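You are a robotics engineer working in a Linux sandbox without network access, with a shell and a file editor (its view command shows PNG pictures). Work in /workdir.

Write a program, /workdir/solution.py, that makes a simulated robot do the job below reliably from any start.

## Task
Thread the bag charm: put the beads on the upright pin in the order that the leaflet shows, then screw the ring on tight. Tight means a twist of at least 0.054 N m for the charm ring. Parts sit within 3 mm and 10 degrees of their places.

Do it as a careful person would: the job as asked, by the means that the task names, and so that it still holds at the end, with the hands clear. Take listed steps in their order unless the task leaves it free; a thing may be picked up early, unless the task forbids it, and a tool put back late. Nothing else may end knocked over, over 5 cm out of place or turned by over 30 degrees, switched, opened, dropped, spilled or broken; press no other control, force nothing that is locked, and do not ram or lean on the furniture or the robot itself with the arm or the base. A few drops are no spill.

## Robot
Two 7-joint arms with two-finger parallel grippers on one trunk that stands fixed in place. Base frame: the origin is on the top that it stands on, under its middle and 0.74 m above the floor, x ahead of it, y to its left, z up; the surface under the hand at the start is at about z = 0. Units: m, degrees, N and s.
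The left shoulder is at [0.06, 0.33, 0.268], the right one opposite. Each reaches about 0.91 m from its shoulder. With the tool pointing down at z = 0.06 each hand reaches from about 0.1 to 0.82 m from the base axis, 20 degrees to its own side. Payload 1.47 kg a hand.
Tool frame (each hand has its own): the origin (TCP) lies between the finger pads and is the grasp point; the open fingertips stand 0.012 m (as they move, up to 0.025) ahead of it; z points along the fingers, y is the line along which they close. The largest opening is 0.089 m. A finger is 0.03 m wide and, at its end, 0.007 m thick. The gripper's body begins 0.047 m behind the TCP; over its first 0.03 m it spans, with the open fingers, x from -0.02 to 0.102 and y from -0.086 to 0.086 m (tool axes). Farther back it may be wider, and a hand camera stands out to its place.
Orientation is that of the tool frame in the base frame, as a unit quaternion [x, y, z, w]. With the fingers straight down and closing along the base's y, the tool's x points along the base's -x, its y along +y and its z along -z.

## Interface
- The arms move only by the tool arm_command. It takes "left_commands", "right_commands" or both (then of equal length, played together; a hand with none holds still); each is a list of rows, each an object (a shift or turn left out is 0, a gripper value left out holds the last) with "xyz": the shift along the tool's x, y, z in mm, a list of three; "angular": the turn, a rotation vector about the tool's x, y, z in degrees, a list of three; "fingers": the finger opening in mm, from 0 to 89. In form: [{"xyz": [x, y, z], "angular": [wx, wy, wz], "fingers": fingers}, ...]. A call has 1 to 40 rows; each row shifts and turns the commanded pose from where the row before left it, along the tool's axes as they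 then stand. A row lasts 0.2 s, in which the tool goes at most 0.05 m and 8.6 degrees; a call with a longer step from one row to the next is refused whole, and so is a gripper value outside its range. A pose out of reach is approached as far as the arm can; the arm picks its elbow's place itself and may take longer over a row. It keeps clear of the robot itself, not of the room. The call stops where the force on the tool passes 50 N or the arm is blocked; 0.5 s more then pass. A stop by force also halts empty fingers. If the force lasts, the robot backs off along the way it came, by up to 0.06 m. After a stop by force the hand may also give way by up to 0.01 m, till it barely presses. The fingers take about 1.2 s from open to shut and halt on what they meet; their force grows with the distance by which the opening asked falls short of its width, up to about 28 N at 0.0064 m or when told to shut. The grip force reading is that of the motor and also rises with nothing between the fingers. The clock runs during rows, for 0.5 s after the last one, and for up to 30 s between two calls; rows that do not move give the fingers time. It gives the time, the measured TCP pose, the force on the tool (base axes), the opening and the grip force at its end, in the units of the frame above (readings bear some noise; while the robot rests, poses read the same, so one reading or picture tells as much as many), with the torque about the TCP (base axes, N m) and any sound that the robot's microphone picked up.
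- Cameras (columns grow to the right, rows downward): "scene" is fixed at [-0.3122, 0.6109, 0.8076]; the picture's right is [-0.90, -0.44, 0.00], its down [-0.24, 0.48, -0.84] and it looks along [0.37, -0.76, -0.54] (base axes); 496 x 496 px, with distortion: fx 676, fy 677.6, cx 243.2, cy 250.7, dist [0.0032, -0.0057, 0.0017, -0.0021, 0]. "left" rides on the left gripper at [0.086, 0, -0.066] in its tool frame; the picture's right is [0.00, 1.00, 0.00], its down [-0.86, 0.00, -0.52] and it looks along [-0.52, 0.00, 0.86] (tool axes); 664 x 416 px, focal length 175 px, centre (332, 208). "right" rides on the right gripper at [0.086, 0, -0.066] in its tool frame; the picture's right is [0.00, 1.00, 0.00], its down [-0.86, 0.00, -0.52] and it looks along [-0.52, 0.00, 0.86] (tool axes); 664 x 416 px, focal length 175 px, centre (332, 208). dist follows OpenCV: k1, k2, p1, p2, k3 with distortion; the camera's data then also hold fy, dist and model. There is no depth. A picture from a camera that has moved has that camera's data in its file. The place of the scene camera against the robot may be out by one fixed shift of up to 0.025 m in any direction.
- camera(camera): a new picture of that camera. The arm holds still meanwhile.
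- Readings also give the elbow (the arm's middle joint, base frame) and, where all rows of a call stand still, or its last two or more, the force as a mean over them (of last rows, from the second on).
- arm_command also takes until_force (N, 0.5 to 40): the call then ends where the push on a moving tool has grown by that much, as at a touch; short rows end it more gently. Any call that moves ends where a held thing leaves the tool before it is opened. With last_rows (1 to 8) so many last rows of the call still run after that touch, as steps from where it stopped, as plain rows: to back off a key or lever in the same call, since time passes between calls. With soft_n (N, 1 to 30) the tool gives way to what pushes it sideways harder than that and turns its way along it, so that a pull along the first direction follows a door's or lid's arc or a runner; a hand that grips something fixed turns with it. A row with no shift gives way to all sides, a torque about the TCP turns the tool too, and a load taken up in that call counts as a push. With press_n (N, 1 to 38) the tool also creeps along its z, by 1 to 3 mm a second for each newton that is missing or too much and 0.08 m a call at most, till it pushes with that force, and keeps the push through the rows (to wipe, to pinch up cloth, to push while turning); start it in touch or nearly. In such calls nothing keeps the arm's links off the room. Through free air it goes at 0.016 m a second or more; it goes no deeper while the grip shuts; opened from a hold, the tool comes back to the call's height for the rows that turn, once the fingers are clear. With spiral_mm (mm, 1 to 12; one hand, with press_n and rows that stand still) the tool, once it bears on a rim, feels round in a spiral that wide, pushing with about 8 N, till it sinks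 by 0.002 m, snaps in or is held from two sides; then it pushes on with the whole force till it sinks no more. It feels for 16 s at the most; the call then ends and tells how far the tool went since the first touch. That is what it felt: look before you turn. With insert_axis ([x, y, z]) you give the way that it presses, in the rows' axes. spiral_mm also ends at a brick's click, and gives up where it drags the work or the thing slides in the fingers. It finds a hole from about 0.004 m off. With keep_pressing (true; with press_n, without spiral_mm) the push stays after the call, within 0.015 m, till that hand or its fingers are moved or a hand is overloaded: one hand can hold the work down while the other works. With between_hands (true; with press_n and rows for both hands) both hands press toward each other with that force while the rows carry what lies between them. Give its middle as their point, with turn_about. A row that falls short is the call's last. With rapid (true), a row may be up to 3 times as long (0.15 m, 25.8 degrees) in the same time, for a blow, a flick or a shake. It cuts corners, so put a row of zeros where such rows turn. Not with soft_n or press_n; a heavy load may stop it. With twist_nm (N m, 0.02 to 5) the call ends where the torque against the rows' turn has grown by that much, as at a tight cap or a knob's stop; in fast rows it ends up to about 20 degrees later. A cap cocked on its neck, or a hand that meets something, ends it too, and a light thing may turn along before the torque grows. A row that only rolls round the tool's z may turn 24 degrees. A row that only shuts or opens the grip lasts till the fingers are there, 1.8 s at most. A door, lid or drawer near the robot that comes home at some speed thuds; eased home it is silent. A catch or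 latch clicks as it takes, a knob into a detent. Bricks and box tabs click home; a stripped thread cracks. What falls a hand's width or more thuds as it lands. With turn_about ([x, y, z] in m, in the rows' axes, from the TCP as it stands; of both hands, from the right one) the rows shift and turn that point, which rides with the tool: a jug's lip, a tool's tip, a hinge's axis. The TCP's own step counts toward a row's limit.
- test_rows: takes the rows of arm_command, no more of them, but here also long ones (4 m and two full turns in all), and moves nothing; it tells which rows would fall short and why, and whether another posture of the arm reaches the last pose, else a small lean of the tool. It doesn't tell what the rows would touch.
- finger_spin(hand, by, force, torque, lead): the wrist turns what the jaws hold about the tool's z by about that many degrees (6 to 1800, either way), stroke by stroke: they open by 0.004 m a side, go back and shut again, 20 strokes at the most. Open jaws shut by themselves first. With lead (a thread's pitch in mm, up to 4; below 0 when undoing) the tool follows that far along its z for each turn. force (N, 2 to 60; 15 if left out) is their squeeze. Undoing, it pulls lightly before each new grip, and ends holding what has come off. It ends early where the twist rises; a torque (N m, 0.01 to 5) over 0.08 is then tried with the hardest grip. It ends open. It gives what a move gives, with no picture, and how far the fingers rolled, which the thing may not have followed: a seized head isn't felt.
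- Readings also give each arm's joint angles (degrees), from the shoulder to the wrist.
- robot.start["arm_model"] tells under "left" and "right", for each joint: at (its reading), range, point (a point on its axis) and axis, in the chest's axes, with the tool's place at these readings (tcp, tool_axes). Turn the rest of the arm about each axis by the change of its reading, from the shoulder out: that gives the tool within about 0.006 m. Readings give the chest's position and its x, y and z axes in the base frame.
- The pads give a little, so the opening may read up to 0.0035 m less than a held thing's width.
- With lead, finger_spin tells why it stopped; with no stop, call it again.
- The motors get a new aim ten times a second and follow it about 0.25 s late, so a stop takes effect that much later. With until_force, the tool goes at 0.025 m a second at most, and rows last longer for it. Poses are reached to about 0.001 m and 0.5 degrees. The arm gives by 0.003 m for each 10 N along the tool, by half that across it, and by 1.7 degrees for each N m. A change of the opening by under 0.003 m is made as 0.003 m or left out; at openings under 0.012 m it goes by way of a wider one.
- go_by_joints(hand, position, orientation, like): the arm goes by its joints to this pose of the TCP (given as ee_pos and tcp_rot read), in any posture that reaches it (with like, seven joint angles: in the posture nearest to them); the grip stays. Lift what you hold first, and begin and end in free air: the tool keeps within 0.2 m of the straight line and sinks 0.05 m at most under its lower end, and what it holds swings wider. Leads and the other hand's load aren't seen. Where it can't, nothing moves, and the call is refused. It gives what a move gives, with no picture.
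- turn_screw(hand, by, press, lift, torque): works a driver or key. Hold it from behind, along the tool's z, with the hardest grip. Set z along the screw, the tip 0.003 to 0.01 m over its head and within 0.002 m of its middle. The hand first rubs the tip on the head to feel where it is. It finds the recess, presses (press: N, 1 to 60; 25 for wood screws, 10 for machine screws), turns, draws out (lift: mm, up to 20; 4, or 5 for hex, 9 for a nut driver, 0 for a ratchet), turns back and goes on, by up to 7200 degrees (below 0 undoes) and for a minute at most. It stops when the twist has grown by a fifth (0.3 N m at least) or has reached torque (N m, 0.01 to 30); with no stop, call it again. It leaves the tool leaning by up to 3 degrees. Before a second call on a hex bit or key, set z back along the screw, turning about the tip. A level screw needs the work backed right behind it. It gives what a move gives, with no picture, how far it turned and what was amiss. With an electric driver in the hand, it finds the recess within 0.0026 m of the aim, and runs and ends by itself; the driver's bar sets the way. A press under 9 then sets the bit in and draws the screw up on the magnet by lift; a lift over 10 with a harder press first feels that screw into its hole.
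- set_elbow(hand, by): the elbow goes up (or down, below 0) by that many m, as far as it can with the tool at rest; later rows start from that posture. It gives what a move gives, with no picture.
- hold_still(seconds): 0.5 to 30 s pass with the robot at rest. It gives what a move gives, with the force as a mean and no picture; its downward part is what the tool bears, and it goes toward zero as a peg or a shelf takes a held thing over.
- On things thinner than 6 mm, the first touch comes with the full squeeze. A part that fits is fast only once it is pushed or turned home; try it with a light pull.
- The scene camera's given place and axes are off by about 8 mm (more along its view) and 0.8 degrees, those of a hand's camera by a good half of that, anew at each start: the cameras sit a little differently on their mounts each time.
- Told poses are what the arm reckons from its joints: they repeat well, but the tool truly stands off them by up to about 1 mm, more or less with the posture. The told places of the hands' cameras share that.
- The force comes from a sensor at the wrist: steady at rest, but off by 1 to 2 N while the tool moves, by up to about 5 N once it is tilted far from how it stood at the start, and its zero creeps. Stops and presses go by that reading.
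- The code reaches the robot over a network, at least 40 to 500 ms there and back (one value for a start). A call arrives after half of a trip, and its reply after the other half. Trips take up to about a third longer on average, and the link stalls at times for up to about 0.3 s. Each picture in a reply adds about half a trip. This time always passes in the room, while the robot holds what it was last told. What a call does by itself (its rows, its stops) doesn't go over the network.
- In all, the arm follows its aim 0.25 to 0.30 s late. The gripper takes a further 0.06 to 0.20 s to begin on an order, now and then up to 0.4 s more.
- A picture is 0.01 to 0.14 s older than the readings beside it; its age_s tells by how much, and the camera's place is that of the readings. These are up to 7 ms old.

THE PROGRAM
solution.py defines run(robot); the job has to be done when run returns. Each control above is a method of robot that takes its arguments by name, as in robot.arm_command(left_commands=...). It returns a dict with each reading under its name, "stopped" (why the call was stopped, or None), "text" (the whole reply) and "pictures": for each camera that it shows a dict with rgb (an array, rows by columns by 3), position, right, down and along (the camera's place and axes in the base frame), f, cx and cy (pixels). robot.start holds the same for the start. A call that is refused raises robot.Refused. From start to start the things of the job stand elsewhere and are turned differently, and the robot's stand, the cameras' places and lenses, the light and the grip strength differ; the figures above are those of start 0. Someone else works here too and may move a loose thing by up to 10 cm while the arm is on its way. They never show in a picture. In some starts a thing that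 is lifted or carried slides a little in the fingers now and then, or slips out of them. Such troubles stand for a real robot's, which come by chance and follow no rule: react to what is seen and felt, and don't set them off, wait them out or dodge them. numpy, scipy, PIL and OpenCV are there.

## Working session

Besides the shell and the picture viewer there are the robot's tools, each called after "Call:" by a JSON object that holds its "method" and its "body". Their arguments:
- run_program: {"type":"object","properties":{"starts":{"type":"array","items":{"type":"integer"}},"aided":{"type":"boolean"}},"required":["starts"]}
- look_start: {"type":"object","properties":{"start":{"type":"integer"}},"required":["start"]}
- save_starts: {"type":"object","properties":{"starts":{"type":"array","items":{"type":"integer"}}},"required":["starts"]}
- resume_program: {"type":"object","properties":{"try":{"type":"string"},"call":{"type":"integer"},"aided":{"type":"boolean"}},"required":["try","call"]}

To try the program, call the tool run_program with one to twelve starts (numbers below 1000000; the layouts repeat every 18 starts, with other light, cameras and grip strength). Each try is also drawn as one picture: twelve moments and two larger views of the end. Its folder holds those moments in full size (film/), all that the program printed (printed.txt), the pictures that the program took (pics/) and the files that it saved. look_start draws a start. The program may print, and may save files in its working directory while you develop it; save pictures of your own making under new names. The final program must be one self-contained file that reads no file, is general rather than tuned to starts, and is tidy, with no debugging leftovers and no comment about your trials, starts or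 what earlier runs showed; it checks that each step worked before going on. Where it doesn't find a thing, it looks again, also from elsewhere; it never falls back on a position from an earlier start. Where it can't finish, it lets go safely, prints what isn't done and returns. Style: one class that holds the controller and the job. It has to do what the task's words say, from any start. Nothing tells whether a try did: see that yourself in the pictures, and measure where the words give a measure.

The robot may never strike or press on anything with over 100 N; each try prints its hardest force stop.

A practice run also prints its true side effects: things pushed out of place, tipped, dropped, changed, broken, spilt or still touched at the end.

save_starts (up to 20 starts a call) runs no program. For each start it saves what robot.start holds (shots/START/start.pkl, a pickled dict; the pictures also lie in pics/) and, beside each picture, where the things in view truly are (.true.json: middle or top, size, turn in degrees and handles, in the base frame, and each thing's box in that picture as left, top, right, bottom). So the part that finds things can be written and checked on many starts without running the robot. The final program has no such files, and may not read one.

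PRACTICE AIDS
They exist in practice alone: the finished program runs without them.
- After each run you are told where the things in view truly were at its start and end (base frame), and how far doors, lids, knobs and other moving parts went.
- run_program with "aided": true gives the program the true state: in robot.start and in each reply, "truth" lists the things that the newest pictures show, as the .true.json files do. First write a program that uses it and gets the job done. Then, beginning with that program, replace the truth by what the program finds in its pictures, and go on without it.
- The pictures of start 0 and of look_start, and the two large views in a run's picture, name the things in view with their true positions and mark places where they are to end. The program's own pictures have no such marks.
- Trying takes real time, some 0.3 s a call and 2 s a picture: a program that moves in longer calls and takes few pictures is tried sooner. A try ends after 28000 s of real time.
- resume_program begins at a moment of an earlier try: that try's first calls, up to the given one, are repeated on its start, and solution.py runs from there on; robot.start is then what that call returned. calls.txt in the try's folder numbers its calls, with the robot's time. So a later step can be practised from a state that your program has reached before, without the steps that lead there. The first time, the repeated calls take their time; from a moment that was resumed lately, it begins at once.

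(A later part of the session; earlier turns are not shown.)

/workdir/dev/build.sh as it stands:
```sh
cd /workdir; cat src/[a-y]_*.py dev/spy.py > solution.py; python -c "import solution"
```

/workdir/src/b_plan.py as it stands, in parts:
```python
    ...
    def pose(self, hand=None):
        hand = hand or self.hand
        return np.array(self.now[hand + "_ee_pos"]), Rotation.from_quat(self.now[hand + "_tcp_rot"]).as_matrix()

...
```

```bash
cd /workdir && cat src/d_job.py dev/spy.py
```

```text
    # ------------------------------------------------------------------ looking round

    def look_at(self, point, height=TRAVEL_Z):
        """Carry a camera to where it sees the point, from a new side each time; the view, or None."""
        around = point + 0.05 * self.level(np.arange(0, 360, 45))
        routes = []
        for heading in np.arange(0, 360, 20) + self.random.uniform(0, 20):
            toe = point * [1, 1, 0] - 0.13 * self.level(heading) + height * UP
            hidden = 1 - self.in_sight(toe + 0.135 * UP, around).mean()
            averted = 1 - self.level(heading) @ self.level(self.station[2] + 90)
            stale = sum(np.exp(-np.linalg.norm(toe - other) / 0.05) for other in self.lookouts)
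            routes.append({"poses": [self.stance(toe, heading)], "cost": 3 * hidden + 0.4 * averted + 3 * stale})
        if self.go_to(HANDS, routes, OPENING) is None:
            return None
        self.lookouts.append(self.where())
        return self.look()

    def locate(self):
        """Find the station and its leaflet; gives the views that show them."""
        fresh = [self.develop(self.robot.start["pictures"][camera], camera) for camera in HANDS + ("scene",)]
        first = fresh[:2]
        for self.hand in HANDS:
            self.rise(SURVEY_Z)
            self.fingers(OPENING)
        for lookout in ((0.25, -0.3, 0), (0.4, 0.3, 0), (0.35, 0, 0), (0.2, -0.6, 0), (0.2, 0.6, 0), (0.55, 0, 0)):
            self.station, quality = max(map(self.find_station, fresh), key=lambda found: found[1])
            close = []
            for _ in range(3 if quality > 0.35 else 0):
                close += filter(None, [self.look_at(self.pin * [1, 1, 0] + BLOCK_TOP * UP, SURVEY_Z)])
                if close:
                    self.station, quality = self.fit_station(close, [self.station, self.station + [0, 0, 180]], 0.015)
                    leaflet, clearness = self.find_leaflet(first + close)
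                    if quality > 0.5 and clearness > 0.35:
                        self.leaflet = leaflet
                        return first + close
            fresh = [self.look_at(np.array(lookout), SURVEY_Z) or self.look()]
        raise RuntimeError("the pin and its leaflet were not found")

    def survey(self):
        """Look over the station and note the parts; gives the beads in the leaflet's order."""
        views = self.locate()
        mats = self.placed(np.array(MATS)[:, :3] * [1, 1, 0], self.station)[0]
        views += filter(None, [self.look_at(mat + MAT_TOP * UP) for mat in mats])
        self.station, _ = self.fit_station(views[len(HANDS):], self.station, 0.003)
        self.leaflet, _ = self.fit_leaflet(views, self.leaflet)
        for view in views[len(HANDS):]:
            self.note_parts(view)
        order = []
        for panel in BEAD_PANELS:
            for _ in range(4):
                if self.read_panel(views, panel):
                    break
                spot = self.panel_spots(panel)[0, 0]
                views += filter(None, [self.look_at(spot, max(TRAVEL_Z, spot[2] + 0.03))])
            order.append(self.read_panel(views, panel))
        if None in order:
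            raise RuntimeError("the leaflet could not be read")
        return order

    def note_parts(self, view):
        """Bring the list of loose parts up to date with a view; gives those that it shows."""
        eye, shown = view["position"], []
        for seen in self.find_parts(view, eye + 0.06 * self.level(self.heading())):
            near = [part for part in self.parts if np.linalg.norm(part["at"] - seen["at"]) < 0.015]
            if not near:
                near = [dict(seen, votes={}, tried=[])]
                self.parts += near
            part = near[0]
            part["votes"][seen["kind"]] = part["votes"].get(seen["kind"], 0) + (seen["lead"] + 0.003) / seen["range"] ** 4
            part["kind"] = max(part["votes"], key=part["votes"].get)
            moved = np.linalg.norm(part["at"] - seen["at"]) > 0.025 * seen["range"]
            if part["kind"] == seen["kind"] and (moved or seen["range"] < part["range"] + 0.02):
                part.update(seen)
            shown.append(part)
        self.parts = [part for part in self.parts if any(part is each for each in shown) or not self.plain_to_see(view, part)]
        return shown

    def plain_to_see(self, view, part):
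        """True if the view is near enough to the part's place, and free enough, to show it for sure."""
        around = part["at"] + MAP_LIFT * UP + 0.018 * self.level(np.arange(0, 360, 30))
        offset = view["position"] - part["at"]
        return (np.linalg.norm(offset) < min(0.4, 1.2 * offset[2]) and self.in_sight(view["position"], around).all()
                and np.isfinite(self.sample(view["blank"], self.pixels(view, around))).all())

    def choose(self, kind):
        """A loose part of this kind, from left to right along the mats. Searches if none is known."""
        mats = [(x, y, MAT_TOP) for x, y, _, _ in MATS]
        spots = self.placed(np.array(2 * mats + [(x, y, MAT_TOP) for x in (0, -0.25, 0.25) for y in (0.04, -0.16)]), self.station)[0]
        for spot, height in zip(spots, [TRAVEL_Z] * 2 + [0.1] * 2 + [TRAVEL_Z] * 6):
            if any(part["kind"] == kind for part in self.parts):
                break
            for view in filter(None, [self.look_at(spot, height)]):
                self.note_parts(view)
        parts = [part for part in self.parts if part["kind"] == kind]
        if not parts:
            raise RuntimeError(f"no {kind} part is to be seen")
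        return min(parts, key=lambda part: len(part["tried"]) // 3 + part["at"] @ self.level(self.station[2]))

    # ------------------------------------------------------------------ picking

    def pedestal_gap(self, pose, opening):
        """Distance from the fingers' leading edges to the nearer pedestal."""
        aside, back = np.meshgrid(np.outer([1, -1], opening / 2 + np.array([0, 0.007])), np.arange(0, 0.04, 0.002))
        edges = np.column_stack([np.full(back.size, 0.015), aside.ravel(), self.finger_reach(opening) - back.ravel()])
        return self.post_distance(pose[0] + edges @ pose[1].T, self.robot_posts()[:2])[0].min()

    def stud_gap(self, spot, heading, opening):
        """How far toes that shut on this spot stay from the mats' pegs and edges."""
        rim = np.clip(2 * self.level(np.arange(0, 360, 2)), -1, 1)
        edges = [rim * [dx, dy, 0] + [x, y, MAT_TOP] for x, y, dx, dy in MATS]
        studs = self.placed(np.vstack([PEGS, *edges]), self.station)[0] - spot
        ahead, aside, height = np.abs(studs @ self.level(heading)), np.abs(studs @ self.level(heading + 90)), studs[:, 2]
        gaps = np.maximum.reduce([ahead - height, aside - opening / 2 - 0.0075, 0.0065 - aside])
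        return gaps[height > 0.001].min() - 0.0015

    def pick_route(self, part, heading):
        """How to take a part from this heading, or None.

        The robot moves its fingers no nearer than 10 mm to a pedestal. Beside one, they come
        in wide, shut past it, and take the part a little ahead of the toe.
        """
        period = 90 if part["kind"] in SQUARE else 180 if part["kind"] == "ring" else 1
        askew = abs(self.wrap(heading - part["yaw"], period))
        for ahead in np.arange(0, 0.0056, 0.0005):
            spot, lift = part["at"] - ahead * self.level(heading), TOE_LIFT - ahead / 6
            place, tool = grip = self.stance(spot + lift * UP, heading)
            passing = min(self.pedestal_gap(grip, width) for width in (0.014, 0.028, 0.042))
            if passing > 0.0045 - ahead / 2:
                break
        openings = [width for width in np.linspace(OPENING, 0.088, 13) if self.pedestal_gap(grip, width) > 0.0115]
        if passing < 0.0012 or not openings or askew > 30:
            return None
        hover = (place - 0.06 * tool[:, 2], tool)
        high = (hover[0] + (TRAVEL_Z - 0.05) * UP, tool)
        balls = np.vstack([self.hand_balls(width) for width in np.linspace(0.016, openings[0], 7)])
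        carried = [(*((part["at"] - place + 0.01 * UP) @ tool - [0, 0, back]), 0.008) for back in (0.015, 0.03, 0.045)]
        balls = np.vstack([balls[balls[:, 3] < 0.01], carried])
        gap = (self.post_distance(place + balls[:, :3] @ tool.T, self.posts(part))[0].min(1) - balls[:, 3]).min()
        studs = max(self.stud_gap(spot, heading, min(openings[0], 0.05)), -0.003)
        return {"poses": [high, hover, grip], "heading": heading, "opening": openings[0], "ahead": ahead, "lift": lift,
                "cost": (ahead / 0.004) ** 2 + (askew / 14) ** 2 + 2 * np.exp(-gap / 0.002) + 2 * np.exp(-studs / 0.002)
                + 8 * (openings[0] - OPENING) + 3 * sum(abs(self.wrap(heading - each)) < 12 for each in part["tried"])}

    def pick_routes(self, part):
        routes = filter(None, (self.pick_route(part, part["yaw"] + turn) for turn in range(0, 360, 5)))
        return list(routes)

    def reach_down(self, part, route):
        """Bring the toes from over a part's place to just over the ground there; True if they got there."""
        (_, hover, (place, tool)), opening = route["poses"], self.reading("grip_width")
        self.move(hover, (place - 0.03 * tool[:, 2], tool))
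        self.move((place, tool), step=0.003, until_force=4)
        if np.linalg.norm(self.pose()[0] - place) > 0.004:
            return False
        self.feel_down(0.014)
        drawn_back = (TOE[2] - self.finger_reach(opening)) * np.cos(np.radians(LEAN))
        raised = self.where()[2] + drawn_back - part["at"][2]
        goal = place + (raised if abs(raised) < 0.002 else 0.0) * UP
        goal[2] = max(goal[2], self.pose()[0][2] + 0.0005)
        return self.settle(goal, tool, -tool[:, 2]) < 0.0015

    def back_out(self):
        self.shift(0.005 * UP - 0.005 * self.level(self.heading()), step=0.002)
        self.shift(-0.055 * self.pose()[1][:, 2], step=0.008)
        self.rise()

    def pick(self, part):
        """Take the part and lift it; True if it is in the hand."""
        planned = self.go_to(self.threaders, self.pick_routes(part), OPENING, part)
        if planned is None:
            part["tried"].append(np.nan)
            self.note_parts(self.look_at(part["at"], 0.1) or self.look())
            return False
        kind, expected = part["kind"], part["at"]
        self.fingers(planned["opening"])
        self.move(planned["poses"][1])
        there = any(part is each for each in self.note_parts(self.look())) and part["kind"] == kind
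        route = self.pick_route(part, planned["heading"])
        if not there or np.linalg.norm(part["at"] - expected) > 0.01 or not route or route["cost"] > planned["cost"] + 1:
            self.rise()
            return False
        part["tried"].append(route["heading"])
        self.fingers(route["opening"])
        if self.reach_down(part, route):
            self.fingers(0)
            foot = (route["ahead"] * self.level(route["heading"]) - route["lift"] * UP) @ self.pose()[1]
            self.held = dict(part, foot=TOE + foot)
            if not self.holds():
                self.fingers(route["opening"])
        self.back_out()
        if self.holds():
            self.parts = [other for other in self.parts if other is not part]
        return self.holds()

    def put_back(self):
        """Set the held part down where it was taken."""
        part = dict(self.held, tried=[])
        self.parts.append(part)
        route = self.go_to([self.hand], self.pick_routes(part), OPENING, part)
        if route is not None:
            self.reach_down(part, route)
        self.feel_down(max(0.0, self.where()[2] - MAT_TOP), step=0.003)
        self.fingers(OPENING)
        part["tried"], self.held = self.held["tried"], None
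        self.back_out()

    # ------------------------------------------------------------------ threading

    def thread_routes(self, kind):
        """Poses from which to sight the pin, and then over and down it, for each heading."""
        routes = []
        for turn in range(0, 360, 10):
            heading = self.station[2] + turn
            ahead, left = self.level(heading), self.level(heading + 90)
            spots = [(0.05, 0.035, TRAVEL_Z), (0.05, 0.035, 0.11), (0.05, -0.035, 0.11),
                     (0, 0, PIN_TOP + 0.025), (0, 0, min(self.stack_top + 0.012, PIN_TOP))]
            poses = [self.stance(self.pin * [1, 1, 0] - back * ahead + side * left + z * UP, heading)
                     for back, side, z in spots]
            askew = abs(self.wrap(turn, 90)) if kind in SQUARE else 0
            routes.append({"poses": poses, "heading": heading, "cost": min(askew, 15) / 4})
        return routes

    def sight(self, route):
        """Look at the pin from two sides and place the held part afresh; gives the pin's tip."""
        aheads, roundness, lines = STRIP_STEP * np.arange(-50, 61), 0.0, []
        for pose in route["poses"][1:3]:
            self.move(pose)
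            view = self.look()
            roundness += self.roundness(view, aheads)
            lines.append(self.pin_offset(view))
        forward = self.level(route["heading"]) @ self.pose()[1]
        slides = aheads - (self.held["foot"] - TOE) @ forward
        self.held["foot"] += slides[np.argmax(roundness * np.exp(-(slides / 0.012) ** 2))] * forward
        across, offsets, _ = zip(*lines)
        return self.pin + np.linalg.lstsq(across, offsets, rcond=None)[0]

    def caught(self):
        """Tug the held part forth and back; True if the pin holds it both ways."""
        start, ends = self.pose(), []
        for way in (1, -1):
            self.move((start[0] + way * 0.008 * self.level(self.heading()), start[1]), step=0.0006, until_force=2.5)
            if not self.now["stopped"]:
                return False
            ends.append(self.pose()[0])
        return self.move((np.mean(ends, 0), start[1]), step=0.001)

    def thread(self):
        """Put the held part over the pin's tip; True once it is on."""
        route = self.go_to([self.hand], self.thread_routes(self.held["kind"]), OPENING)
        if route is None or not self.holds():
            return False
        tip, heading, foot = self.sight(route), route["heading"], self.held["foot"]
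        ring = self.held["kind"] == "ring"
        self.rise(PIN_TOP + 0.02)
        self.move(self.stance(tip + 0.015 * UP, heading, held=foot))
        for aim in np.vstack([tip, tip + 0.0017 * self.level(heading + np.array([0, 180, 60, 240, 120, 300]))]):
            if not self.holds():
                break
            self.settle(*self.stance(aim + 0.005 * UP, heading, held=foot), UP)
            self.feel_down(0.014)
            if self.where(foot)[2] < PIN_TOP - (0.002 if ring else 0.005):
                if self.caught() and self.holds():
                    return True
                break
            self.shift(0.005 * UP)
        self.rise()
        return False

    def lower_bead(self):
        """Carry the bead down the pin and let it go on the stack."""
        self.feel_down(max(0.0, self.where(self.held["foot"])[2] - self.stack_top - 0.005), step=0.004)
        self.feel_down(0.01)
        self.fingers(OPENING)
        self.stack_top, self.held = self.stack_top + SIZE[self.held["kind"]][1], None
        self.shift(0.01 * UP, step=0.004)
        self.rise()

    # ------------------------------------------------------------------ the ring

    def loop_stance(self, heading, lean, over=0.0):
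        """The pose that grips the loop of the ring on the pin."""
        held = LOOP_GRIP - [0.009 * (lean == LEAN), 0, 0]
        return self.stance(self.pin * [1, 1, 0] + (LOOP_Z + over) * UP, heading, lean, held)

    def screw_routes(self, headings, sweep):
        """Strokes about the pin from these headings, with the hand as upright as there is room for."""
        turns = [(0, 0.05), (sweep, 0.05)] + [(turn, 0.0) for turn in np.linspace(sweep, 0, 4)]
        return [{"heading": heading, "lean": lean, "sweep": sweep, "cost": abs(lean) / 25,
                 "poses": [self.loop_stance(heading - turn, lean, over) for turn, over in turns]}
                for lean in (0, -10, -18, -26, LEAN) for heading in headings]

    def twist(self):
        """The torque on the hand about the pin."""
        return (self.reading("torque") + np.cross(self.pose()[0] - self.pin, self.reading("contact_force")))[2]

    def turn_to(self, heading, lean, step, **options):
        """Turn the hand about the pin, by `step` degrees a row."""
        turn = self.wrap(heading - self.heading())
        headings = heading - np.linspace(turn, 0, 2 + int(abs(turn) / step))[1:]
        return self.move(*[self.loop_stance(each, lean) for each in headings], **options)

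    def square_ring(self):
        """Leave the ring on the pin and pinch its loop, which turns it to a known heading; gives that."""
        self.fingers(OPENING)
        self.held = None
        self.shift(0.012 * UP, step=0.003)
        width = self.fingers(0)
        self.fingers(OPENING)
        if not 0.002 < width < 0.008:
            raise RuntimeError("the ring does not stand on the pin")
        return self.heading()

    def screw(self, yaw):
        """Screw the ring down by quarter turns, gripping its loop by the faces and the edges in turn.

        Only the faces bear the last, hard part. `yaw` is the heading of the loop's plane.
        """
        route, twist = None, 0.0
        for _ in range(40):
            snug = twist > 0.025
            turn = route and (route["heading"] - yaw + 8) % (180 if snug else 90) - 8
            if route is None or turn > route["sweep"] - 5:
                self.rise(PIN_TOP + 0.06)
                routes = self.screw_routes((yaw, yaw + 180), 30) if snug else self.screw_routes(range(0, 360, 15), 90)
                route = self.go_to(HANDS, routes, LOOP_OPENING)
                if route is None:
                    raise RuntimeError("there is no room to turn the ring")
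                turn = (route["heading"] - yaw + 8) % 90 - 8
                self.fingers(LOOP_OPENING)
                self.move(self.loop_stance(route["heading"] - turn, route["lean"], 0.05))
                self.move(self.loop_stance(route["heading"] - turn, route["lean"]), step=0.005, until_force=5)
            self.turn_to(route["heading"] - turn, route["lean"], 5.5)
            by_faces = self.fingers(0) < 0.008
            self.turn_to(route["heading"] - route["sweep"], route["lean"], 0.8 if snug else 2.5,
                         twist_nm=2.2 * TIGHT if snug else 0.04)
            yaw, twist = self.heading() + (0 if by_faces else 90), self.twist()
            self.fingers(LOOP_OPENING)
            twist -= self.twist()
            if by_faces and twist > 1.8 * TIGHT:
                return
        raise RuntimeError("the ring does not get tight")

    # ------------------------------------------------------------------ the job

    def put_on(self, kind):
        """Fetch a part of this kind and bring it onto the pin, still held."""
        for _ in range(12):
            if not self.pick(self.choose(kind)):
                continue
            for _ in range(3):
                if self.holds() and self.thread():
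                    return
            if self.holds():
                self.put_back()
            self.fingers(OPENING)
        raise RuntimeError(f"the {kind} part could not be put on the pin")

    def work(self):
        order = self.survey()
        self.threaders = [hand for hand in HANDS if self.plans(hand, self.thread_routes("white"), OPENING)]
        for kind in order:
            self.put_on(kind)
            self.lower_bead()
        self.put_on("ring")
        self.screw(self.square_ring())
        self.rise(PIN_TOP + 0.11)

import pickle, time, traceback
np.set_printoptions(suppress=True, linewidth=200, precision=4)
class Spy:
    def __init__(s, robot): s._r=robot; s.start=robot.start; s.Refused=robot.Refused; s.out=open('trace.txt','w')
    def __getattr__(s, name):
        f=getattr(s._r,name)
        def call(**k):
            try: r=f(**k)
            except s.Refused as e:
                print('  REFUSED',name,e,file=s.out); raise
            if name!='camera' and name!='test_rows':
                h=k.get('hand') or ('left' if 'left_commands' in k else 'right' if 'right_commands' in k else s.h); s.h=h
                ex=[l[:400] for l in r['text'].split('\n') if not l.startswith(('left_','right_','time','chest','left joints','right joints','stops so far'))]
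                rows=k.get(h+'_commands',[])
                print('  %s %s n%d %s t%.0f'%(name[:3],h[0],len(rows),{a:b for a,b in k.items() if a in('until_force','twist_nm')} or rows[0].get('fingers','') if rows else '',r['time']),r[h+'_ee_pos'],'F',r[h+'_contact_force'],'Tz',r[h+'_torque'][2],'w',r[h+'_grip_width'],np.round(r[h+'_joint angles']).astype(int),ex or '',file=s.out,flush=True)
            return r
        return call
class Logged(CharmThreader):
    log=[]; tag='survey'; T=[]
    def say(s,*a): print(*a,file=s.robot.out,flush=True)
    def look(s):
        import sys
        r=s.robot.camera(camera=s.hand); s.T=r.get('truth',[]); tag=sys._getframe(1).f_code.co_name+' '+s.tag
        s.log.append(dict(tag=tag,hand=s.hand,pic=r['pictures'][s.hand],truth=s.T,stack=s.stack_top,station=s.station,leaflet=s.leaflet,now={k:v for k,v in s.now.items() if k not in('pictures','truth','arm_model')}))
        s.say(' LOOK',len(s.log)-2,tag)
        return s.develop(r['pictures'][s.hand],s.hand)
    def show(s,*names):
        for t in s.T:
            if any(t['name'].startswith(n) for n in names) and 'gift' not in t['name']: s.say('   T',t['name'],t['centre'],t.get('yaw'),t.get('tilt'))
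    def go_to(s,*a,**k):
        t=time.time(); r=super().go_to(*a,**k); s.say('GO',s.hand,r and {k:float(np.round(v,3)) for k,v in r.items() if np.isscalar(v)},'%.1fs'%(time.time()-t)); return r
    def plans(s,hand,*a,**k):
        r=super().plans(hand,*a,**k); s.say(' plans',hand,[(float(round(p['cost'],2)),np.round(p['way'][-1]).astype(int).tolist(),len(p['way'])) for p in r[:1]]); return r
    def settle(s,*a): s.taps=getattr(s,'taps',0)+1; return super().settle(*a)
    def name(s): return 'charm ring' if s.tag=='ring' else s.tag+' '
    def sight(s,route):
        f=s.held['foot'].copy(); tip=super().sight(route); s.say('SIGHT',(tip-s.pin)*1000,(s.held['foot']-f)*1000,s.where(s.held['foot'])); s.show(s.name(),'charm pin')
        d=(s.held['foot']-f)[0]*1414
        if abs(d)>2: print('[slid %.1f]'%d,end=' ')
        return tip
    def thread(s):
        s.taps=0; r=super().thread(); print(s.tag,s.hand[0],s.taps,'' if r else 'FAIL w%.1f'%(s.reading('grip_width')*1000),end='; '); return r
    def choose(s,kind):
        s.say('==',kind); s.tag=kind; n=len(s.log); p=super().choose(kind); s.say(' CHOSE',p['at'],p['yaw'],{k:round(float(v),1) for k,v in p['votes'].items()})
        if len(s.log)>n: print('[search %s %d]'%(kind,len(s.log)-n),end=' ')
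        return p
    def note_parts(s,v):
        r=super().note_parts(v); s.say('  parts',' '.join(p['kind'][:3]+('' if any(p is q for q in r) else '?') for p in s.parts)); s.show(s.name()); return r
    def pick(s,part):
        n=len(part['tried']); a=part['at']; r=super().pick(part)
        if not r: print('[nopick %s %s moved %.0f]'%(s.tag,'TRIED' if len(part['tried'])>n else '',1000*np.linalg.norm(part['at']-a)),end=' ')
        return r
    def survey(s):
        o=super().survey(); print(len(s.log)-1,'looks',o==['gold','teal','white','pink','purple','white','red','gold'] or o,len(s.parts),'parts'); return o
def run(robot):
    j=Logged(Spy(robot)); j.log.append(dict(tag='START',start=dict(robot.start)))
    try: j.work(); print('DONE',j.now['time'])
    except Exception: print(traceback.format_exc()[-200:])
    j.tag='end'; j.look(); j.show('charm ring')
    pickle.dump(j.log,open('log.pkl','wb'))
```

```bash
cd /workdir && sh dev/build.sh && python -c "import solution" && cat dev/tr.sh && cat dev/lib.py dev/viz.py
```

```text
#!/bin/bash
# tr.sh run from to
sed -n "$2,$3p" /workdir/runs/$1/trace.txt | sed "s/{'until_force': \([0-9.]*\)}/uf\1/; s/{'twist_nm': \([0-9.]\{4\}\)[0-9]*}/tw\1/; s/, / /g; s/  */ /g; s/\[[-0-9 ]*\] \(\[.\|$\)/\1/; s/\([[ -]\)0\./\1./g" | cut -c1-${4:-150}
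import sys,json,time; sys.path.insert(0,'/workdir/dev')
from viz import *
np.set_printoptions(suppress=True,precision=3,linewidth=200)
exec(compile(''.join(open(f).read() for f in sorted(glob.glob('/workdir/src/[a-z]_*.py'))),'core','exec'))
class R0:
    def __init__(s,n): s.start=pickle.load(open(f'/workdir/shots/{n}/start.pkl','rb')) if isinstance(n,int) else n
def truth0(n):
    th={}
    for c in ['scene','left','right']:
        for t in json.load(open(f'/workdir/shots/{n}/pics/000_{c}.true.json'))['things']:
            if 'centre' in t: th[(t['name'],tuple(t['centre']))]=t
    return list(th.values())
def station0(n): return np.array([0.504,0.33,45] if n%18 in(1,13) else [0.176,-0.29,-90])
def job_for(run):
    L=load(run); d=glob.glob(f'/workdir/runs/{run}*')[0]; n=int(d.split('start')[1])
    st=[e for e in L if e['tag']=='START']
    j=CharmThreader(R0(st[0]['start'] if st else n)); j.n=n
    return j,[e for e in L if e['tag']!='START']
def view_of(j,e):
    j.now.update(e['now']); j.hand=e['hand']; return j.develop(e['pic'],e['hand'])
def leaf_truth(T):
    L=[t for t in T if t['name']=='bag charm leaflet']
    if not L: return None
    L=L[0]; return np.r_[(np.array(L['centre'])-0.098*CharmThreader.level(L['yaw']+90))[:2],L['yaw']]
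def rect(j,v,f,res=0.001):
    a,u=np.meshgrid(np.arange(-0.22,0.22,res),np.arange(0.305,-0.01,-res)); px=j.pixels(v,j.on_leaflet(a,u,f)[0]).astype(np.float32)
    return cv2.remap((v['rgb']*np.where(np.isnan(v['blank']),0.4,1)[...,None]).astype(np.float32),px[...,0],px[...,1],cv2.INTER_LINEAR)
def tparts(T):
    out=[]
    for t in T:
        if 'bead' in t['name'] or t['name']=='charm ring':
            k='ring' if 'ring' in t['name'] else t['name'].split()[0]
            out.append(dict(kind=k,at=np.array(t['centre']),yaw=t.get('yaw',0),tilt=t.get('tilt',0)))
    return out
import pickle,numpy as np,cv2,glob
def load(run): return pickle.load(open(glob.glob(f'/workdir/runs/{run}*/log.pkl')[0],'rb'))
def proj(p,X):
    d=X-p['position']; z=d@p['along']; z=np.where(z>1e-3,z,1e-3)
    return np.stack([p['cx']+p['f']*(d@p['right'])/z,p['cy']+p['f']*(d@p['down'])/z],-1)
def ortho(p,c,half,res,z,off=0.5):
    a=np.arange(-half,half,res); X=np.stack(np.broadcast_arrays(c[0]-a[:,None],c[1]-a[None],z),-1)
    uv=(proj(p,X)-off).astype(np.float32); return cv2.remap(p['rgb'],uv[...,0],uv[...,1],cv2.INTER_CUBIC)
def sheet(ims,cols,out='/workdir/pics/m.png',labels=None):
    h=max(i.shape[0] for i in ims); w=max(i.shape[1] for i in ims); rows=-(-len(ims)//cols); M=np.zeros((rows*h,cols*w,3),np.uint8)
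    for k,i in enumerate(ims):
        i=np.clip(i,0,255).astype(np.uint8)
        if i.ndim==2: i=np.dstack([i]*3)
        i=np.ascontiguousarray(i)
        if labels: cv2.putText(i,str(labels[k]),(2,11),0,0.4,(255,255,0),1)
        M[k//cols*h:k//cols*h+i.shape[0],k%cols*w:k%cols*w+i.shape[1]]=i
    cv2.imwrite(out,M[...,::-1])
def crop(p,u,v,r,s,rv=None):
    rv=rv or r
    return cv2.resize(cv2.getRectSubPix(p['rgb'],(2*r,2*rv),(float(u),float(v))),None,fx=s,fy=s,interpolation=cv2.INTER_CUBIC)
```

Call:
{"method": "run_program", "body": {"starts": [0,3], "aided": true}}

```text
start 0: the program ran to its end; ended at 2813 s after 1589 calls; force stops 0; side effects: none; picture: runs/018_start0/film.png
truly, at the start (base frame, m): gold flat bead middle [0.217, -0.149, 0.01], turned -92.0 degrees; teal round bead middle [0.117, -0.395, 0.013], turned -93.0 degrees; white round bead middle [0.161, -0.132, 0.013], turned -87.0 degrees; pink square bead middle [0.216, -0.449, 0.013], turned -86.0 degrees; purple round bead middle [0.096, -0.154, 0.013], turned -117.0 degrees; white round bead middle [0.153, -0.41, 0.013], turned -89.0 degrees; red round bead middle [0.192, -0.203, 0.013], turned -90.0 degrees; gold flat bead middle [0.119, -0.446, 0.01], turned -70.0 degrees; charm ring middle [0.202, -0.399, 0.022], turned -103.0 degrees; pink gift box right front ear middle [0.047, -0.776, 0.002], turned to -0.0 degrees (shut 90.0, open 0.0); pink gift box wall top middle [0.156, -0.743, 0.002], turned to -0.0 degrees (shut 90.0, open 0.0); pink gift box inner wall middle [0.156, -0.713, 0.002], turned to -0.0 degrees (shut 90.0, open 0.0); powder compact middle [0.086, -0.62, 0.009], turned -90.0 degrees; pink gift box front wall middle [0.156,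 -0.774, 0.002], turned to -0.0 degrees (shut 90.0, open 0.0); pink gift box right side middle [0.047, -0.868, 0.002], turned to -0.0 degrees (shut 90.0, open 0.0); mascara carton middle [0.206, -0.62, 0.009], turned -87.0 degrees
truly, at the end (base frame, m): gold flat bead middle [0.176, -0.29, 0.037], turned -151.0 degrees; teal round bead middle [0.176, -0.29, 0.048], turned -74.0 degrees; white round bead middle [0.159, -0.128, 0.013], turned -34.0 degrees; pink square bead middle [0.176, -0.29, 0.076], turned 2.0 degrees; purple round bead middle [0.176, -0.29, 0.089], turned -42.0 degrees; white round bead middle [0.176, -0.29, 0.062], turned -31.0 degrees; red round bead middle [0.192, -0.203, 0.013], turned -90.0 degrees; gold flat bead middle [0.119, -0.446, 0.01], turned -70.0 degrees; charm ring middle [0.202, -0.399, 0.022], turned -103.0 degrees; black round bead middle [0.156, -0.19, 0.013], turned -90.0 degrees; charm pin middle [0.176, -0.29, 0.073], turned -90.0 degrees; nail buffer block middle [0.002, 0.12, 0.045], turned -90.0 degrees; bag charm leaflet middle [0.419, -0.29, 0.133], turned -90.0 degrees; pink polish bottle middle [0.002, 0.19, 0.035], turned -90.0 degrees; mascara carton middle [0.206, -0.62, 0.009], turned -87.0 degrees; yellow square bead middle [0.156, -0.44, 0.013], turned -90.0 degrees
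truly, parts that move: pink gift box right front ear turns from 90 (shut) to 0 (open) degrees: -0 at the start, -0 to -0 on the way, -0 at the end; pink gift box wall top turns from 90 (shut) to 0 (open) degrees: -0 at the start, -0 to -0 on the way, -0 at the end; pink gift box inner wall turns from 90 (shut) to 0 (open) degrees: -0 at the start, -0 to -0 on the way, -0 at the end; pink gift box front wall turns from 90 (shut) to 0 (open) degrees: -0 at the start, -0 to -0 on the way, -0 at the end; pink gift box right side turns from 90 (shut) to 0 (open) degrees: -0 at the start, -0 to -0 on the way, -0 at the end; pink gift box left front ear turns from 90 (shut) to 0 (open) degrees: -0 at the start, -0 to -0 on the way, -0 at the end
3 looks True 11 parts
gold l 1 ; teal r 1 FAIL w14.7; teal r 1 FAIL w14.7; teal r 1 FAIL w14.7; [nopick teal  moved 10] teal r 1 ; white l 1 FAIL w14.7; white l 1 FAIL w14.7; white l 1 FAIL w14.7; white l 1 FAIL w15.5; white l 1 FAIL w15.5; white l 1 FAIL w15.5; white l 1 FAIL w15.2; white l 1 FAIL w15.2; white l 1 FAIL w15.2; white r 1 ; pink r 1 ; purple l 1 FAIL w15.5; purple l 1 FAIL w15.5; purple l 1 FAIL w15.5; [nopick purple TRIED moved 1] [nopick purple  moved 0] purple l 1 FAIL w14.7; purple l 1 FAIL w14.7; purple l 1 FAIL w14.7; purple l 1 FAIL w15.2; purple l 1 FAIL w15.2; purple l 1 FAIL w15.2; purple l 1 FAIL w15.5; purple l 1 FAIL w15.5; purple l 1 FAIL w15.5; purple l 1 FAIL w15.5; purple l 1 FAIL w15.5; purple l 1 FAIL w15.5; purple l 1 FAIL w15.5; purple l 1 FAIL w15.5; purple l 1 FAIL w15.5; purple l 1 FAIL w14.7; purple l 1 FAIL w14.7; purple l 1 FAIL w14.7; purple r 1 ; white l 1 FAIL w14.7; white l 1 FAIL w14.7; white l 1 FAIL w14.7; white l 1 FAIL w15.5; white l 1 FAIL w15.5; white l 1 FAIL w15.5; white l 1 FAIL w14.7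; white l 1 FAIL w14.7; white l 1 FAIL w14.7; white l 1 FAIL w15.2; white l 1 FAIL w15.2; white l 1 FAIL w15.2; white l 1 FAIL w15.5; white l 1 FAIL w15.5; white l 1 FAIL w15.5; white l 1 FAIL w15.2; white l 1 FAIL w15.2; white l 1 FAIL w15.2; white l 1 FAIL w15.2; white l 1 FAIL w15.2; white l 1 FAIL w15.2; [nopick white  moved 0] [search white 1] white l 1 FAIL w15.2; white l 1 FAIL w15.2; white l 1 FAIL w15.2; white l 1 FAIL w15.2; white l 1 FAIL w15.2; white l 1 FAIL w15.2; white l 1 FAIL w15.5; white l 1 FAIL w15.5; white l 1 FAIL w15.5; white l 1 FAIL w15.5; white l 1 FAIL w15.5; white l 1 FAIL w15.5; (kind)
    ~~~~~~~~~~~^^^^^^
  File "solution.py", line 1143, in put_on
    raise RuntimeError(f"the {kind} part could not be put on the pin")
RuntimeError: the white part could not be put on the pin

start 3: the program ran to its end; ended at 66 s after 35 calls; force stops 0; side effects: none; picture: runs/018_start3/film.png
truly, at the start (base frame, m): gold flat bead middle [0.214, -0.131, 0.01], turned -91.0 degrees; teal round bead middle [0.096, -0.41, 0.013], turned -90.0 degrees; white round bead middle [0.144, -0.142, 0.013], turned -86.0 degrees; pink square bead middle [0.217, -0.426, 0.013], turned -94.0 degrees; purple round bead middle [0.119, -0.199, 0.013], turned -75.0 degrees; white round bead middle [0.146, -0.39, 0.013], turned -98.0 degrees; red round bead middle [0.202, -0.166, 0.013], turned -89.0 degrees; gold flat bead middle [0.126, -0.424, 0.01], turned -94.0 degrees; charm ring middle [0.194, -0.381, 0.022], turned -73.0 degrees; pink gift box right front ear middle [0.047, -0.776, 0.002], turned to -0.0 degrees (shut 90.0, open 0.0); pink gift box wall top middle [0.156, -0.743, 0.002], turned to -0.0 degrees (shut 90.0, open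 0.0); pink gift box inner wall middle [0.156, -0.713, 0.002], turned to -0.0 degrees (shut 90.0, open 0.0); powder compact middle [0.086, -0.62, 0.009], turned -90.0 degrees; pink gift box front wall middle [0.156, -0.774, 0.002], turned to -0.0 degrees (shut 90.0, open 0.0); pink gift box right side middle [0.047, -0.868, 0.002], turned to -0.0 degrees (shut 90.0, open 0.0); pink gift box middle [0.156, -0.868, 0.002], turned -180.0 degrees
truly, at the end (base frame, m): gold flat bead middle [0.214, -0.131, 0.01], turned -91.0 degrees; teal round bead middle [0.096, -0.41, 0.013], turned -90.0 degrees; white round bead middle [0.144, -0.142, 0.013], turned -86.0 degrees; pink square bead middle [0.217, -0.426, 0.013], turned -94.0 degrees; purple round bead middle [0.119, -0.199, 0.013], turned -75.0 degrees; white round bead middle [0.146, -0.39, 0.013], turned -98.0 degrees; red round bead middle [0.202, -0.166, 0.013], turned -89.0 degrees; gold flat bead middle [0.126, -0.424, 0.01], turned -94.0 degrees; charm ring middle [0.194, -0.381, 0.022], turned -73.0 degrees; nail buffer block middle [0.002, 0.12, 0.045], turned -90.0 degrees; black round bead middle [0.156, -0.19, 0.013], turned -90.0 degrees; pink polish bottle middle [0.002, 0.19, 0.035], turned -90.0 degrees; bag charm leaflet middle [0.401, -0.178, 0.133], turned -71.0 degrees; charm pin middle [0.176, -0.29, 0.073], turned -90.0 degrees; yellow square bead middle [0.156, -0.44, 0.013], turned -90.0 degrees
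truly, parts that move: pink gift box right front ear turns from 90 (shut) to 0 (open) degrees: -0 at the start, -0 to -0 on the way, -0 at the end; pink gift box wall top turns from 90 (shut) to 0 (open) degrees: -0 at the start, -0 to -0 on the way, -0 at the end; pink gift box inner wall turns from 90 (shut) to 0 (open) degrees: -0 at the start, -0 to -0 on the way, -0 at the end; pink gift box front wall turns from 90 (shut) to 0 (open) degrees: -0 at the start, -0 to -0 on the way, -0 at the end; pink gift box right side turns from 90 (shut) to 0 (open) degrees: -0 at the start, -0 to -0 on the way, -0 at the end; pink gift box left front ear turns from 90 (shut) to 0 (open) degrees: -0 at the start, -0 to -0 on the way, -0 at the end
white','red','gold'] or o,len(s.parts),'parts'); return o
  File "solution.py", line 844, in survey
    raise RuntimeError("the leaflet could not be read")
RuntimeError: the leaflet could not be read
```

```bash
cd /workdir && grep -n "==\|SIGHT" runs/018_start0/trace.txt | head -20; dev/tr.sh 018_start0 40 110 230
```

```text
31:== gold
61:SIGHT [ 0.6343 -1.6846  0.    ] [ 0.4322 -0.0009  0.4273] [ 0.1701 -0.2278  0.1084]
78:== teal
115:SIGHT [ 0.7196 -1.1312  0.    ] [-0.4902 -0.0004 -0.4909] [ 0.1801 -0.2299  0.1093]
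133:SIGHT [ 0.1482 -1.2599  0.    ] [ 0.1381 -0.0002  0.1394] [ 0.1592 -0.2324  0.1091]
151:SIGHT [ 0.1761 -1.2452  0.    ] [ 0.0031 -0.      0.0031] [ 0.1583 -0.2324  0.1088]
177:== teal
189:== teal
216:SIGHT [-0.1719 -1.6282  0.    ] [0.2732 0.     0.2763] [ 0.2367 -0.2818  0.1086]
231:== white
262:SIGHT [ 0.8572 -1.8127  0.    ] [-0.2793 -0.     -0.2793] [ 0.1706 -0.2269  0.1091]
281:SIGHT [ 0.6325 -1.6852  0.    ] [0.0038 0.     0.0037] [ 0.1699 -0.2268  0.1088]
298:SIGHT [ 0.4832 -1.9524  0.    ] [-0.0045  0.     -0.0045] [ 0.1701 -0.2267  0.1087]
324:== white
354:SIGHT [-0.2379 -1.5955  0.    ] [-0.0004  0.     -0.0004] [ 0.1707 -0.2278  0.1093]
371:SIGHT [ 0.3094 -2.0156  0.    ] [-0.0017  0.     -0.0017] [ 0.17   -0.2276  0.1091]
390:SIGHT [ 0.5949 -1.6995  0.    ] [-0.0058 -0.     -0.0058] [ 0.1707 -0.2274  0.1085]
414:== white
442:SIGHT [ 0.8418 -0.9553  0.    ] [-0.2885  0.0009 -0.2871] [ 0.1711 -0.2272  0.1085]
459:SIGHT [ 1.5838 -1.5285  0.    ] [-0.1429 -0.0002 -0.1425] [ 0.1714 -0.2271  0.1083]
 LOOK 3 pick gold
 parts gol yel? red gol? rin? bla pin? whi? whi? pur tea?
 T gold flat bead [.217 -.149 .01] -92.0 0
 T gold flat bead [.119 -.446 .01] -70.0 0
 arm l n1 26.0 t44 [.2003 -.1022 .0771] F [-.5 .3 .0] Tz .03 w .026 
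 arm l n3 t46 [.208 -.1224 .057] F [-.3 .4 .1] Tz .01 w .026 
 arm l n10 uf4 t48 [.2135 -.1421 .0351] F [-.4 .2 .4] Tz .02 w .026 
 arm l n14 uf3 t50 [.2135 -.142 .0337] F [-.3 .3 .7] Tz .02 w .026 ["stopped in row 4 (left hand): the force on the tool changed by as much as was asked; the commanded pose now lies on the row's line as far along as the tool got"]
 arm l n5 t51 [.215 -.1419 .0355] F [-.5 .6 .0] Tz .01 w .026 
 arm l n1 0 t53 [.215 -.1419 .0354] F [-.3 .6 -.1] Tz .0 w .014 
 arm l n4 t54 [.2123 -.1377 .0401] F [-.8 .3 -.2] Tz .05 w .014 
 arm l n7 t56 [.1998 -.1002 .0794] F [-.3 .3 .1] Tz .01 w .014 
 arm l n7 t58 [.1987 -.1003 .2178] F [-.4 .4 -.1] Tz .02 w .014 
 plans left [(0.56 [51 15 15 112 56 39 -96] 2)]
 go_ l n0 t61 [.2674 -.1562 .2015] F [-.5 .2 -.5] Tz .04 w .014 
 go_ l n0 t63 [.2352 -.2568 .2179] F [-.6 .4 -.2] Tz .07 w .014 
GO left {'heading': 600.042 'cost': .0} 6.4s
 arm l n4 t65 [.2341 -.2566 .1377] F [-.2 .1 .2] Tz .02 w .014 
 LOOK 4 sight gold
 arm l n4 t66 [.1737 -.2216 .1379] F [-.5 .1 -.2] Tz .04 w .014 
 LOOK 5 sight gold
SIGHT [ .6343 -1.6846 . ] [ .4322 -.0009 .4273] [ .1701 -.2278 .1084]
 T gold flat bead [.17 -.228 .113] -142.0 0
 T gold flat bead [.119 -.446 .01] -70.0 0
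 T charm pin [.176 -.29 .073] -90.0 0
 arm l n3 t68 [.1745 -.2212 .1885] F [.0 .1 -.4] Tz .0 w .014 
 arm l n4 t70 [.1805 -.2841 .1844] F [-.4 .2 -.3] Tz .04 w .014 
 arm l n8 t72 [.1794 -.2836 .1747] F [-.4 .2 .3] Tz .05 w .014 
 arm l n4 t73 [.1807 -.2834 .174] F [-.9 .0 .0] Tz .08 w .014 
 arm l n15 uf3 t77 [.1805 -.2838 .1598] F [-.3 .1 .0] Tz .04 w .014 
 arm l n14 uf2.5 t81 [.1777 -.2887 .1595] F [-.3 .8 .4] Tz .07 w .014 ["stopped in row 14 (left hand): the force on the tool changed by as much as was asked; the commanded pose now lies on the row's line as far along as the tool g
 arm l n23 uf2.5 t86 [.1827 -.2786 .159] F [-1.0 -.4 .3] Tz .03 w .0135 ["stopped in row 23 (left hand): the force on the tool changed by as much as was asked; the commanded pose now lies on the row's line as far along as the tool
 arm l n6 t88 [.1809 -.2842 .1597] F [-.4 .3 -.3] Tz .06 w .0135 
 arm l n24 uf3 t93 [.181 -.2836 .0687] F [-.6 1.2 .4] Tz .06 w .0135 
 arm l n11 uf3 t96 [.1811 -.2836 .0624] F [-1.0 .4 .7] Tz .05 w .0135 ["stopped in row 10 (left hand): the force on the tool changed by as much as was asked; the commanded pose now lies on the row's line as far along as the tool g
 arm l n1 26.0 t97 [.1811 -.2836 .0623] F [-.7 .2 .5] Tz .06 w .0255 
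 arm l n3 t99 [.1815 -.2837 .073] F [-.5 .7 .1] Tz .08 w .0255 
 arm l n8 t101 [.1814 -.2832 .2187] F [-.2 .1 .5] Tz .01 w .0255 
== teal
 CHOSE [ .1187 -.3952 .006 ] 0 {'teal': 2.3}
 plans left []
 plans right [(2.24 [65 44 -126 144 15 109 151] 2)]
 plans left [(0.09 [30 -16 7 115 9 74 -46] 2)]
 go_ l n0 t104 [.3837 .0501 .3545] F [-.2 .1 .1] Tz .01 w .0255 
 go_ r n0 t106 [.218 -.533 .1772] F [.4 -.1 -.6] Tz .0 w .0265 
 go_ r n0 t108 [.1485 -.4385 .2173] F [.8 .3 -1.3] Tz .06 w .0265 
GO right {'heading': 125.0 'opening': .083 'ahead': .003 'lift': .001 'cost': 1.2} 5.1s
 arm r n1 82.83333333333333 t110 [.1487 -.4386 .2173] F [1.1 .0 -1.6] Tz .07 w .0833 
 arm r n7 t112 [.1496 -.4371 .0775] F [.6 .2 -1.3] Tz .04 w .0833 
 LOOK 6 pick teal
 parts yel? red? gol rin? bla? pin? whi whi? pur? tea
 T teal round bead [.117 -.395 .013] -93.0 0
 arm r n1 82.83333333333333 t114 [.1495 -.4371 .0773] F [.8 .1 -1.6] Tz .04 w .0833 
 arm r n3 t115 [.1352 -.421 .0565] F [1.0 .1 -1.1] Tz .07 w .0833 
 arm r n11 uf4 t118 [.1233 -.4046 .0341] F [.9 .1 -1.0] Tz .06 w .0833 
 arm r n14 uf3 t120 [.1236 -.4049 .0271] F [1.6 .0 -.1] Tz .1 w .0833 ["stopped in row 10 (right hand): the force on the tool changed by as much as was asked; the commanded pose now lies on the row's line as far along as the tool 
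 arm r n9 t123 [.1228 -.4032 .035] F [.6 .3 -1.0] Tz .05 w .0833 
 arm r n5 t124 [.1235 -.4044 .036] F [1.1 .2 -1.0] Tz .09 w .0833 
 arm r n3 t126 [.1234 -.4033 .0358] F [1.1 .0 -1.5] Tz .08 w .0833 
 arm r n1 0 t128 [.1233 -.4033 .0357] F [1.1 -.2 -1.7] Tz .07 w .0147 
 arm r n4 t129 [.1234 -.4033 .0357] F [1.0 .0 -1.4] Tz .06 w .0147 ["stopped in row 2 (right hand): the arm was blocked (arm near the robot's body); the commanded pose is now the measured one"]
 arm r n7 t131 [.1453 -.4358 .0746] F [.7 .5 -1.9] Tz .07 w .0147 
 arm r n8 t133 [.1452 -.4358 .2181] F [1.0 .2 -1.2] Tz .09 w .0147 
 plans right [(0.84 [-4 -25 41 141 -5 98 150] 3)]
 go_ r n0 t136 [.1703 -.368 .2329] F [2.6 .2 -1.3] Tz .23 w .0147 
 REFUSED go_by_joints it found no way there; nothing moved
 go_ r n0 t137 [.1718 -.3702 .2318] F [2.4 .7 -1.0] Tz .28 w .0147 
 go_ r n0 t139 [.1732 -.3467 .3319] F [1.2 -.4 -.7] Tz -.02 w .0147 
 go_ r n0 t141 [.2022 -.3043 .2759] F [-.5 -.4 .9] Tz -.06 w .0147 
 go_ r n0 t142 [.2396 -.2674 .218] F [-.6 .1 1.8] Tz .06 w .0147 
GO right {'heading': 590.042 'cost': .0} 14.2s
```

```bash
cd /workdir && cat > dev/tr.sh <<'E'
#!/bin/bash
# tr.sh run from to
sed -n "$2,$3p" /workdir/runs/$1/trace.txt | sed "s/{'until_force': \([0-9.]*\)}/uf\1/; s/{'twist_nm': \([0-9.]\{4\}\)[0-9]*}/tw\1/; s/, / /g; s/  */ /g; s/\[[-0-9 ]*\] \(\[.\|$\)/\1/; s/\([[ -]\)0\./\1./g; s/stopped in row \([0-9]*\) ([a-z]* hand): the force on the tool changed.*/TOUCH@\1/; s/; the commanded pose.*//" | cut -c1-${4:-150}
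E
dev/tr.sh 018_start0 111 146 230; dev/tr.sh 018_start0 262 295 230
```

```text
 arm r n5 t144 [.2386 -.2678 .1372] F [-.8 -.4 1.7] Tz .04 w .0147 
 LOOK 7 sight teal
 arm r n4 t146 [.1861 -.2225 .1382] F [-.6 -.5 1.6] Tz .03 w .0147 
 LOOK 8 sight teal
SIGHT [ .7196 -1.1312 . ] [-.4902 -.0004 -.4909] [ .1801 -.2299 .1093]
 T teal round bead [.18 -.23 .115] 12.0 1
 T charm pin [.176 -.29 .073] -90.0 0
 arm r n3 t148 [.1864 -.223 .1882] F [-1.0 .0 1.7] Tz .08 w .0147 
 arm r n3 t149 [.1828 -.2821 .183] F [-.8 -.2 1.6] Tz .05 w .0147 
 arm r n7 t151 [.1829 -.2815 .1747] F [-.8 -.5 1.4] Tz .03 w .0147 
 arm r n3 t152 [.1835 -.2826 .1737] F [-.7 -.3 1.7] Tz .03 w .0147 
 arm r n4 t154 [.1819 -.2821 .174] F [-.6 -.2 1.4] Tz .04 w .0147 
 arm r n15 uf3 t158 [.1825 -.2818 .1594] F [-.9 -.4 1.8] Tz .03 w .0147 
 arm r n14 uf2.5 t161 [.1779 -.2874 .1591] F [1.7 .3 1.4] Tz .04 w .0147 
 arm r n3 t163 [.1769 -.2877 .2177] F [-.6 -.4 1.3] Tz .02 w .0147 
 plans right [(0.52 [-2 -30 45 143 -5 96 144] 2)]
 go_ r n0 t164 [.2284 -.2466 .2176] F [-.6 -.3 1.8] Tz .05 w .0147 
GO right {'heading': 610.042 'cost': .0} 2.5s
 arm r n4 t166 [.2282 -.2473 .1374] F [-.5 .0 2.2] Tz .06 w .0147 
 LOOK 9 sight teal
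 arm r n4 t168 [.1625 -.2231 .1379] F [-.5 -.1 1.7] Tz .06 w .0147 
 LOOK 10 sight teal
SIGHT [ .1482 -1.2599 . ] [ .1381 -.0002 .1394] [ .1592 -.2324 .1091]
 T teal round bead [.159 -.232 .115] 32.0 1
 T charm pin [.176 -.29 .073] -90.0 0
 arm r n3 t169 [.1624 -.2232 .1886] F [-.5 -.3 1.9] Tz .04 w .0147 
 arm r n3 t170 [.1792 -.2811 .1839] F [-.6 -.2 1.6] Tz .06 w .0147 
 arm r n8 t173 [.1794 -.2797 .1734] F [-.2 -.1 1.8] Tz .02 w .0147 
 arm r n4 t174 [.1801 -.2812 .174] F [-.6 -.3 1.8] Tz .05 w .0147 
 arm r n4 t176 [.1792 -.2801 .1739] F [-.5 .0 1.7] Tz .05 w .0147 
 arm r n15 uf3 t180 [.179 -.28 .1585] F [-.3 -.1 2.0] Tz .03 w .0147 
 arm r n14 uf2.5 t183 [.1769 -.287 .1594] F [-.5 .6 2.1] Tz .04 w .0147 
 arm r n3 t184 [.1762 -.2884 .2179] F [-.7 .0 1.7] Tz .07 w .0147 
 plans right [(0.53 [-1 -29 45 143 -5 96 144] 2)]
 go_ r n0 t186 [.2284 -.2467 .2182] F [-.6 -.4 2.0] Tz .04 w .0147 
GO right {'heading': 610.042 'cost': .0} 2.4s
SIGHT [ .8572 -1.8127 . ] [-.2793 -. -.2793] [ .1706 -.2269 .1091]
 T white round bead [.17 -.227 .117] -83.0 0
 T white round bead [.153 -.41 .013] -89.0 0
 T charm pin [.176 -.29 .073] -90.0 0
 arm l n3 t335 [.1745 -.2215 .1881] F [-.9 .5 .3] Tz .09 w .0147 
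 arm l n4 t336 [.1795 -.2851 .1842] F [-.6 .8 .8] Tz .1 w .0147 
 arm l n8 t338 [.1803 -.2836 .1745] F [-.9 1.0 .2] Tz .13 w .0147 
 arm l n4 t340 [.1799 -.2853 .1744] F [-1.2 .5 .3] Tz .12 w .0147 
 arm l n4 t341 [.1797 -.284 .1749] F [-.9 .7 .5] Tz .12 w .0147 
 arm l n15 uf3 t345 [.1796 -.2843 .1596] F [-1.2 .2 .7] Tz .11 w .0147 
 arm l n14 uf2.5 t349 [.176 -.2906 .1594] F [-.4 1.4 .5] Tz .13 w .0147 
 arm l n3 t350 [.176 -.2911 .2181] F [-.7 .8 .4] Tz .1 w .0147 
 plans left [(0.27 [55 15 10 112 57 40 -96] 2)]
 go_ l n0 t352 [.2343 -.2563 .2183] F [-1.2 .5 .4] Tz .14 w .0147 
GO left {'heading': 600.042 'cost': .0} 2.2s
 arm l n5 t353 [.235 -.257 .1371] F [-1.0 .6 .6] Tz .12 w .0147 
 LOOK 20 sight white
 arm l n4 t355 [.1731 -.2215 .1383] F [-1.0 .4 .5] Tz .1 w .0147 
 LOOK 21 sight white
SIGHT [ .6325 -1.6852 . ] [.0038 . .0037] [ .1699 -.2268 .1088]
 T white round bead [.17 -.227 .117] -83.0 0
 T white round bead [.153 -.41 .013] -89.0 0
 T charm pin [.176 -.29 .073] -90.0 0
 arm l n3 t357 [.1743 -.2216 .1885] F [-.9 .5 .2] Tz .09 w .0147 
 arm l n4 t358 [.1792 -.2848 .1842] F [-.8 .7 .3] Tz .09 w .0147 
 arm l n8 t361 [.18 -.2846 .1746] F [-.9 .6 .5] Tz .1 w .0147 
 arm l n15 uf3 t364 [.1803 -.2848 .1589] F [-1.0 .7 .6] Tz .12 w .0147 
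 arm l n14 uf2.5 t368 [.1763 -.2911 .1592] F [-.3 1.6 .6] Tz .11 w .0147 
 arm l n3 t369 [.1767 -.2912 .2186] F [-.9 .6 .3] Tz .1 w .0147 
 plans left [(0.27 [51 15 15 112 56 40 -96] 2)]
 go_ l n0 t370 [.235 -.2565 .2184] F [-.4 1.0 .1] Tz .08 w .0147 
GO left {'heading': 600.042 'cost': .0} 2.3s
 arm l n5 t372 [.2348 -.2571 .1373] F [-.8 .5 .6] Tz .1 w .0147 
 LOOK 22 sight white
```

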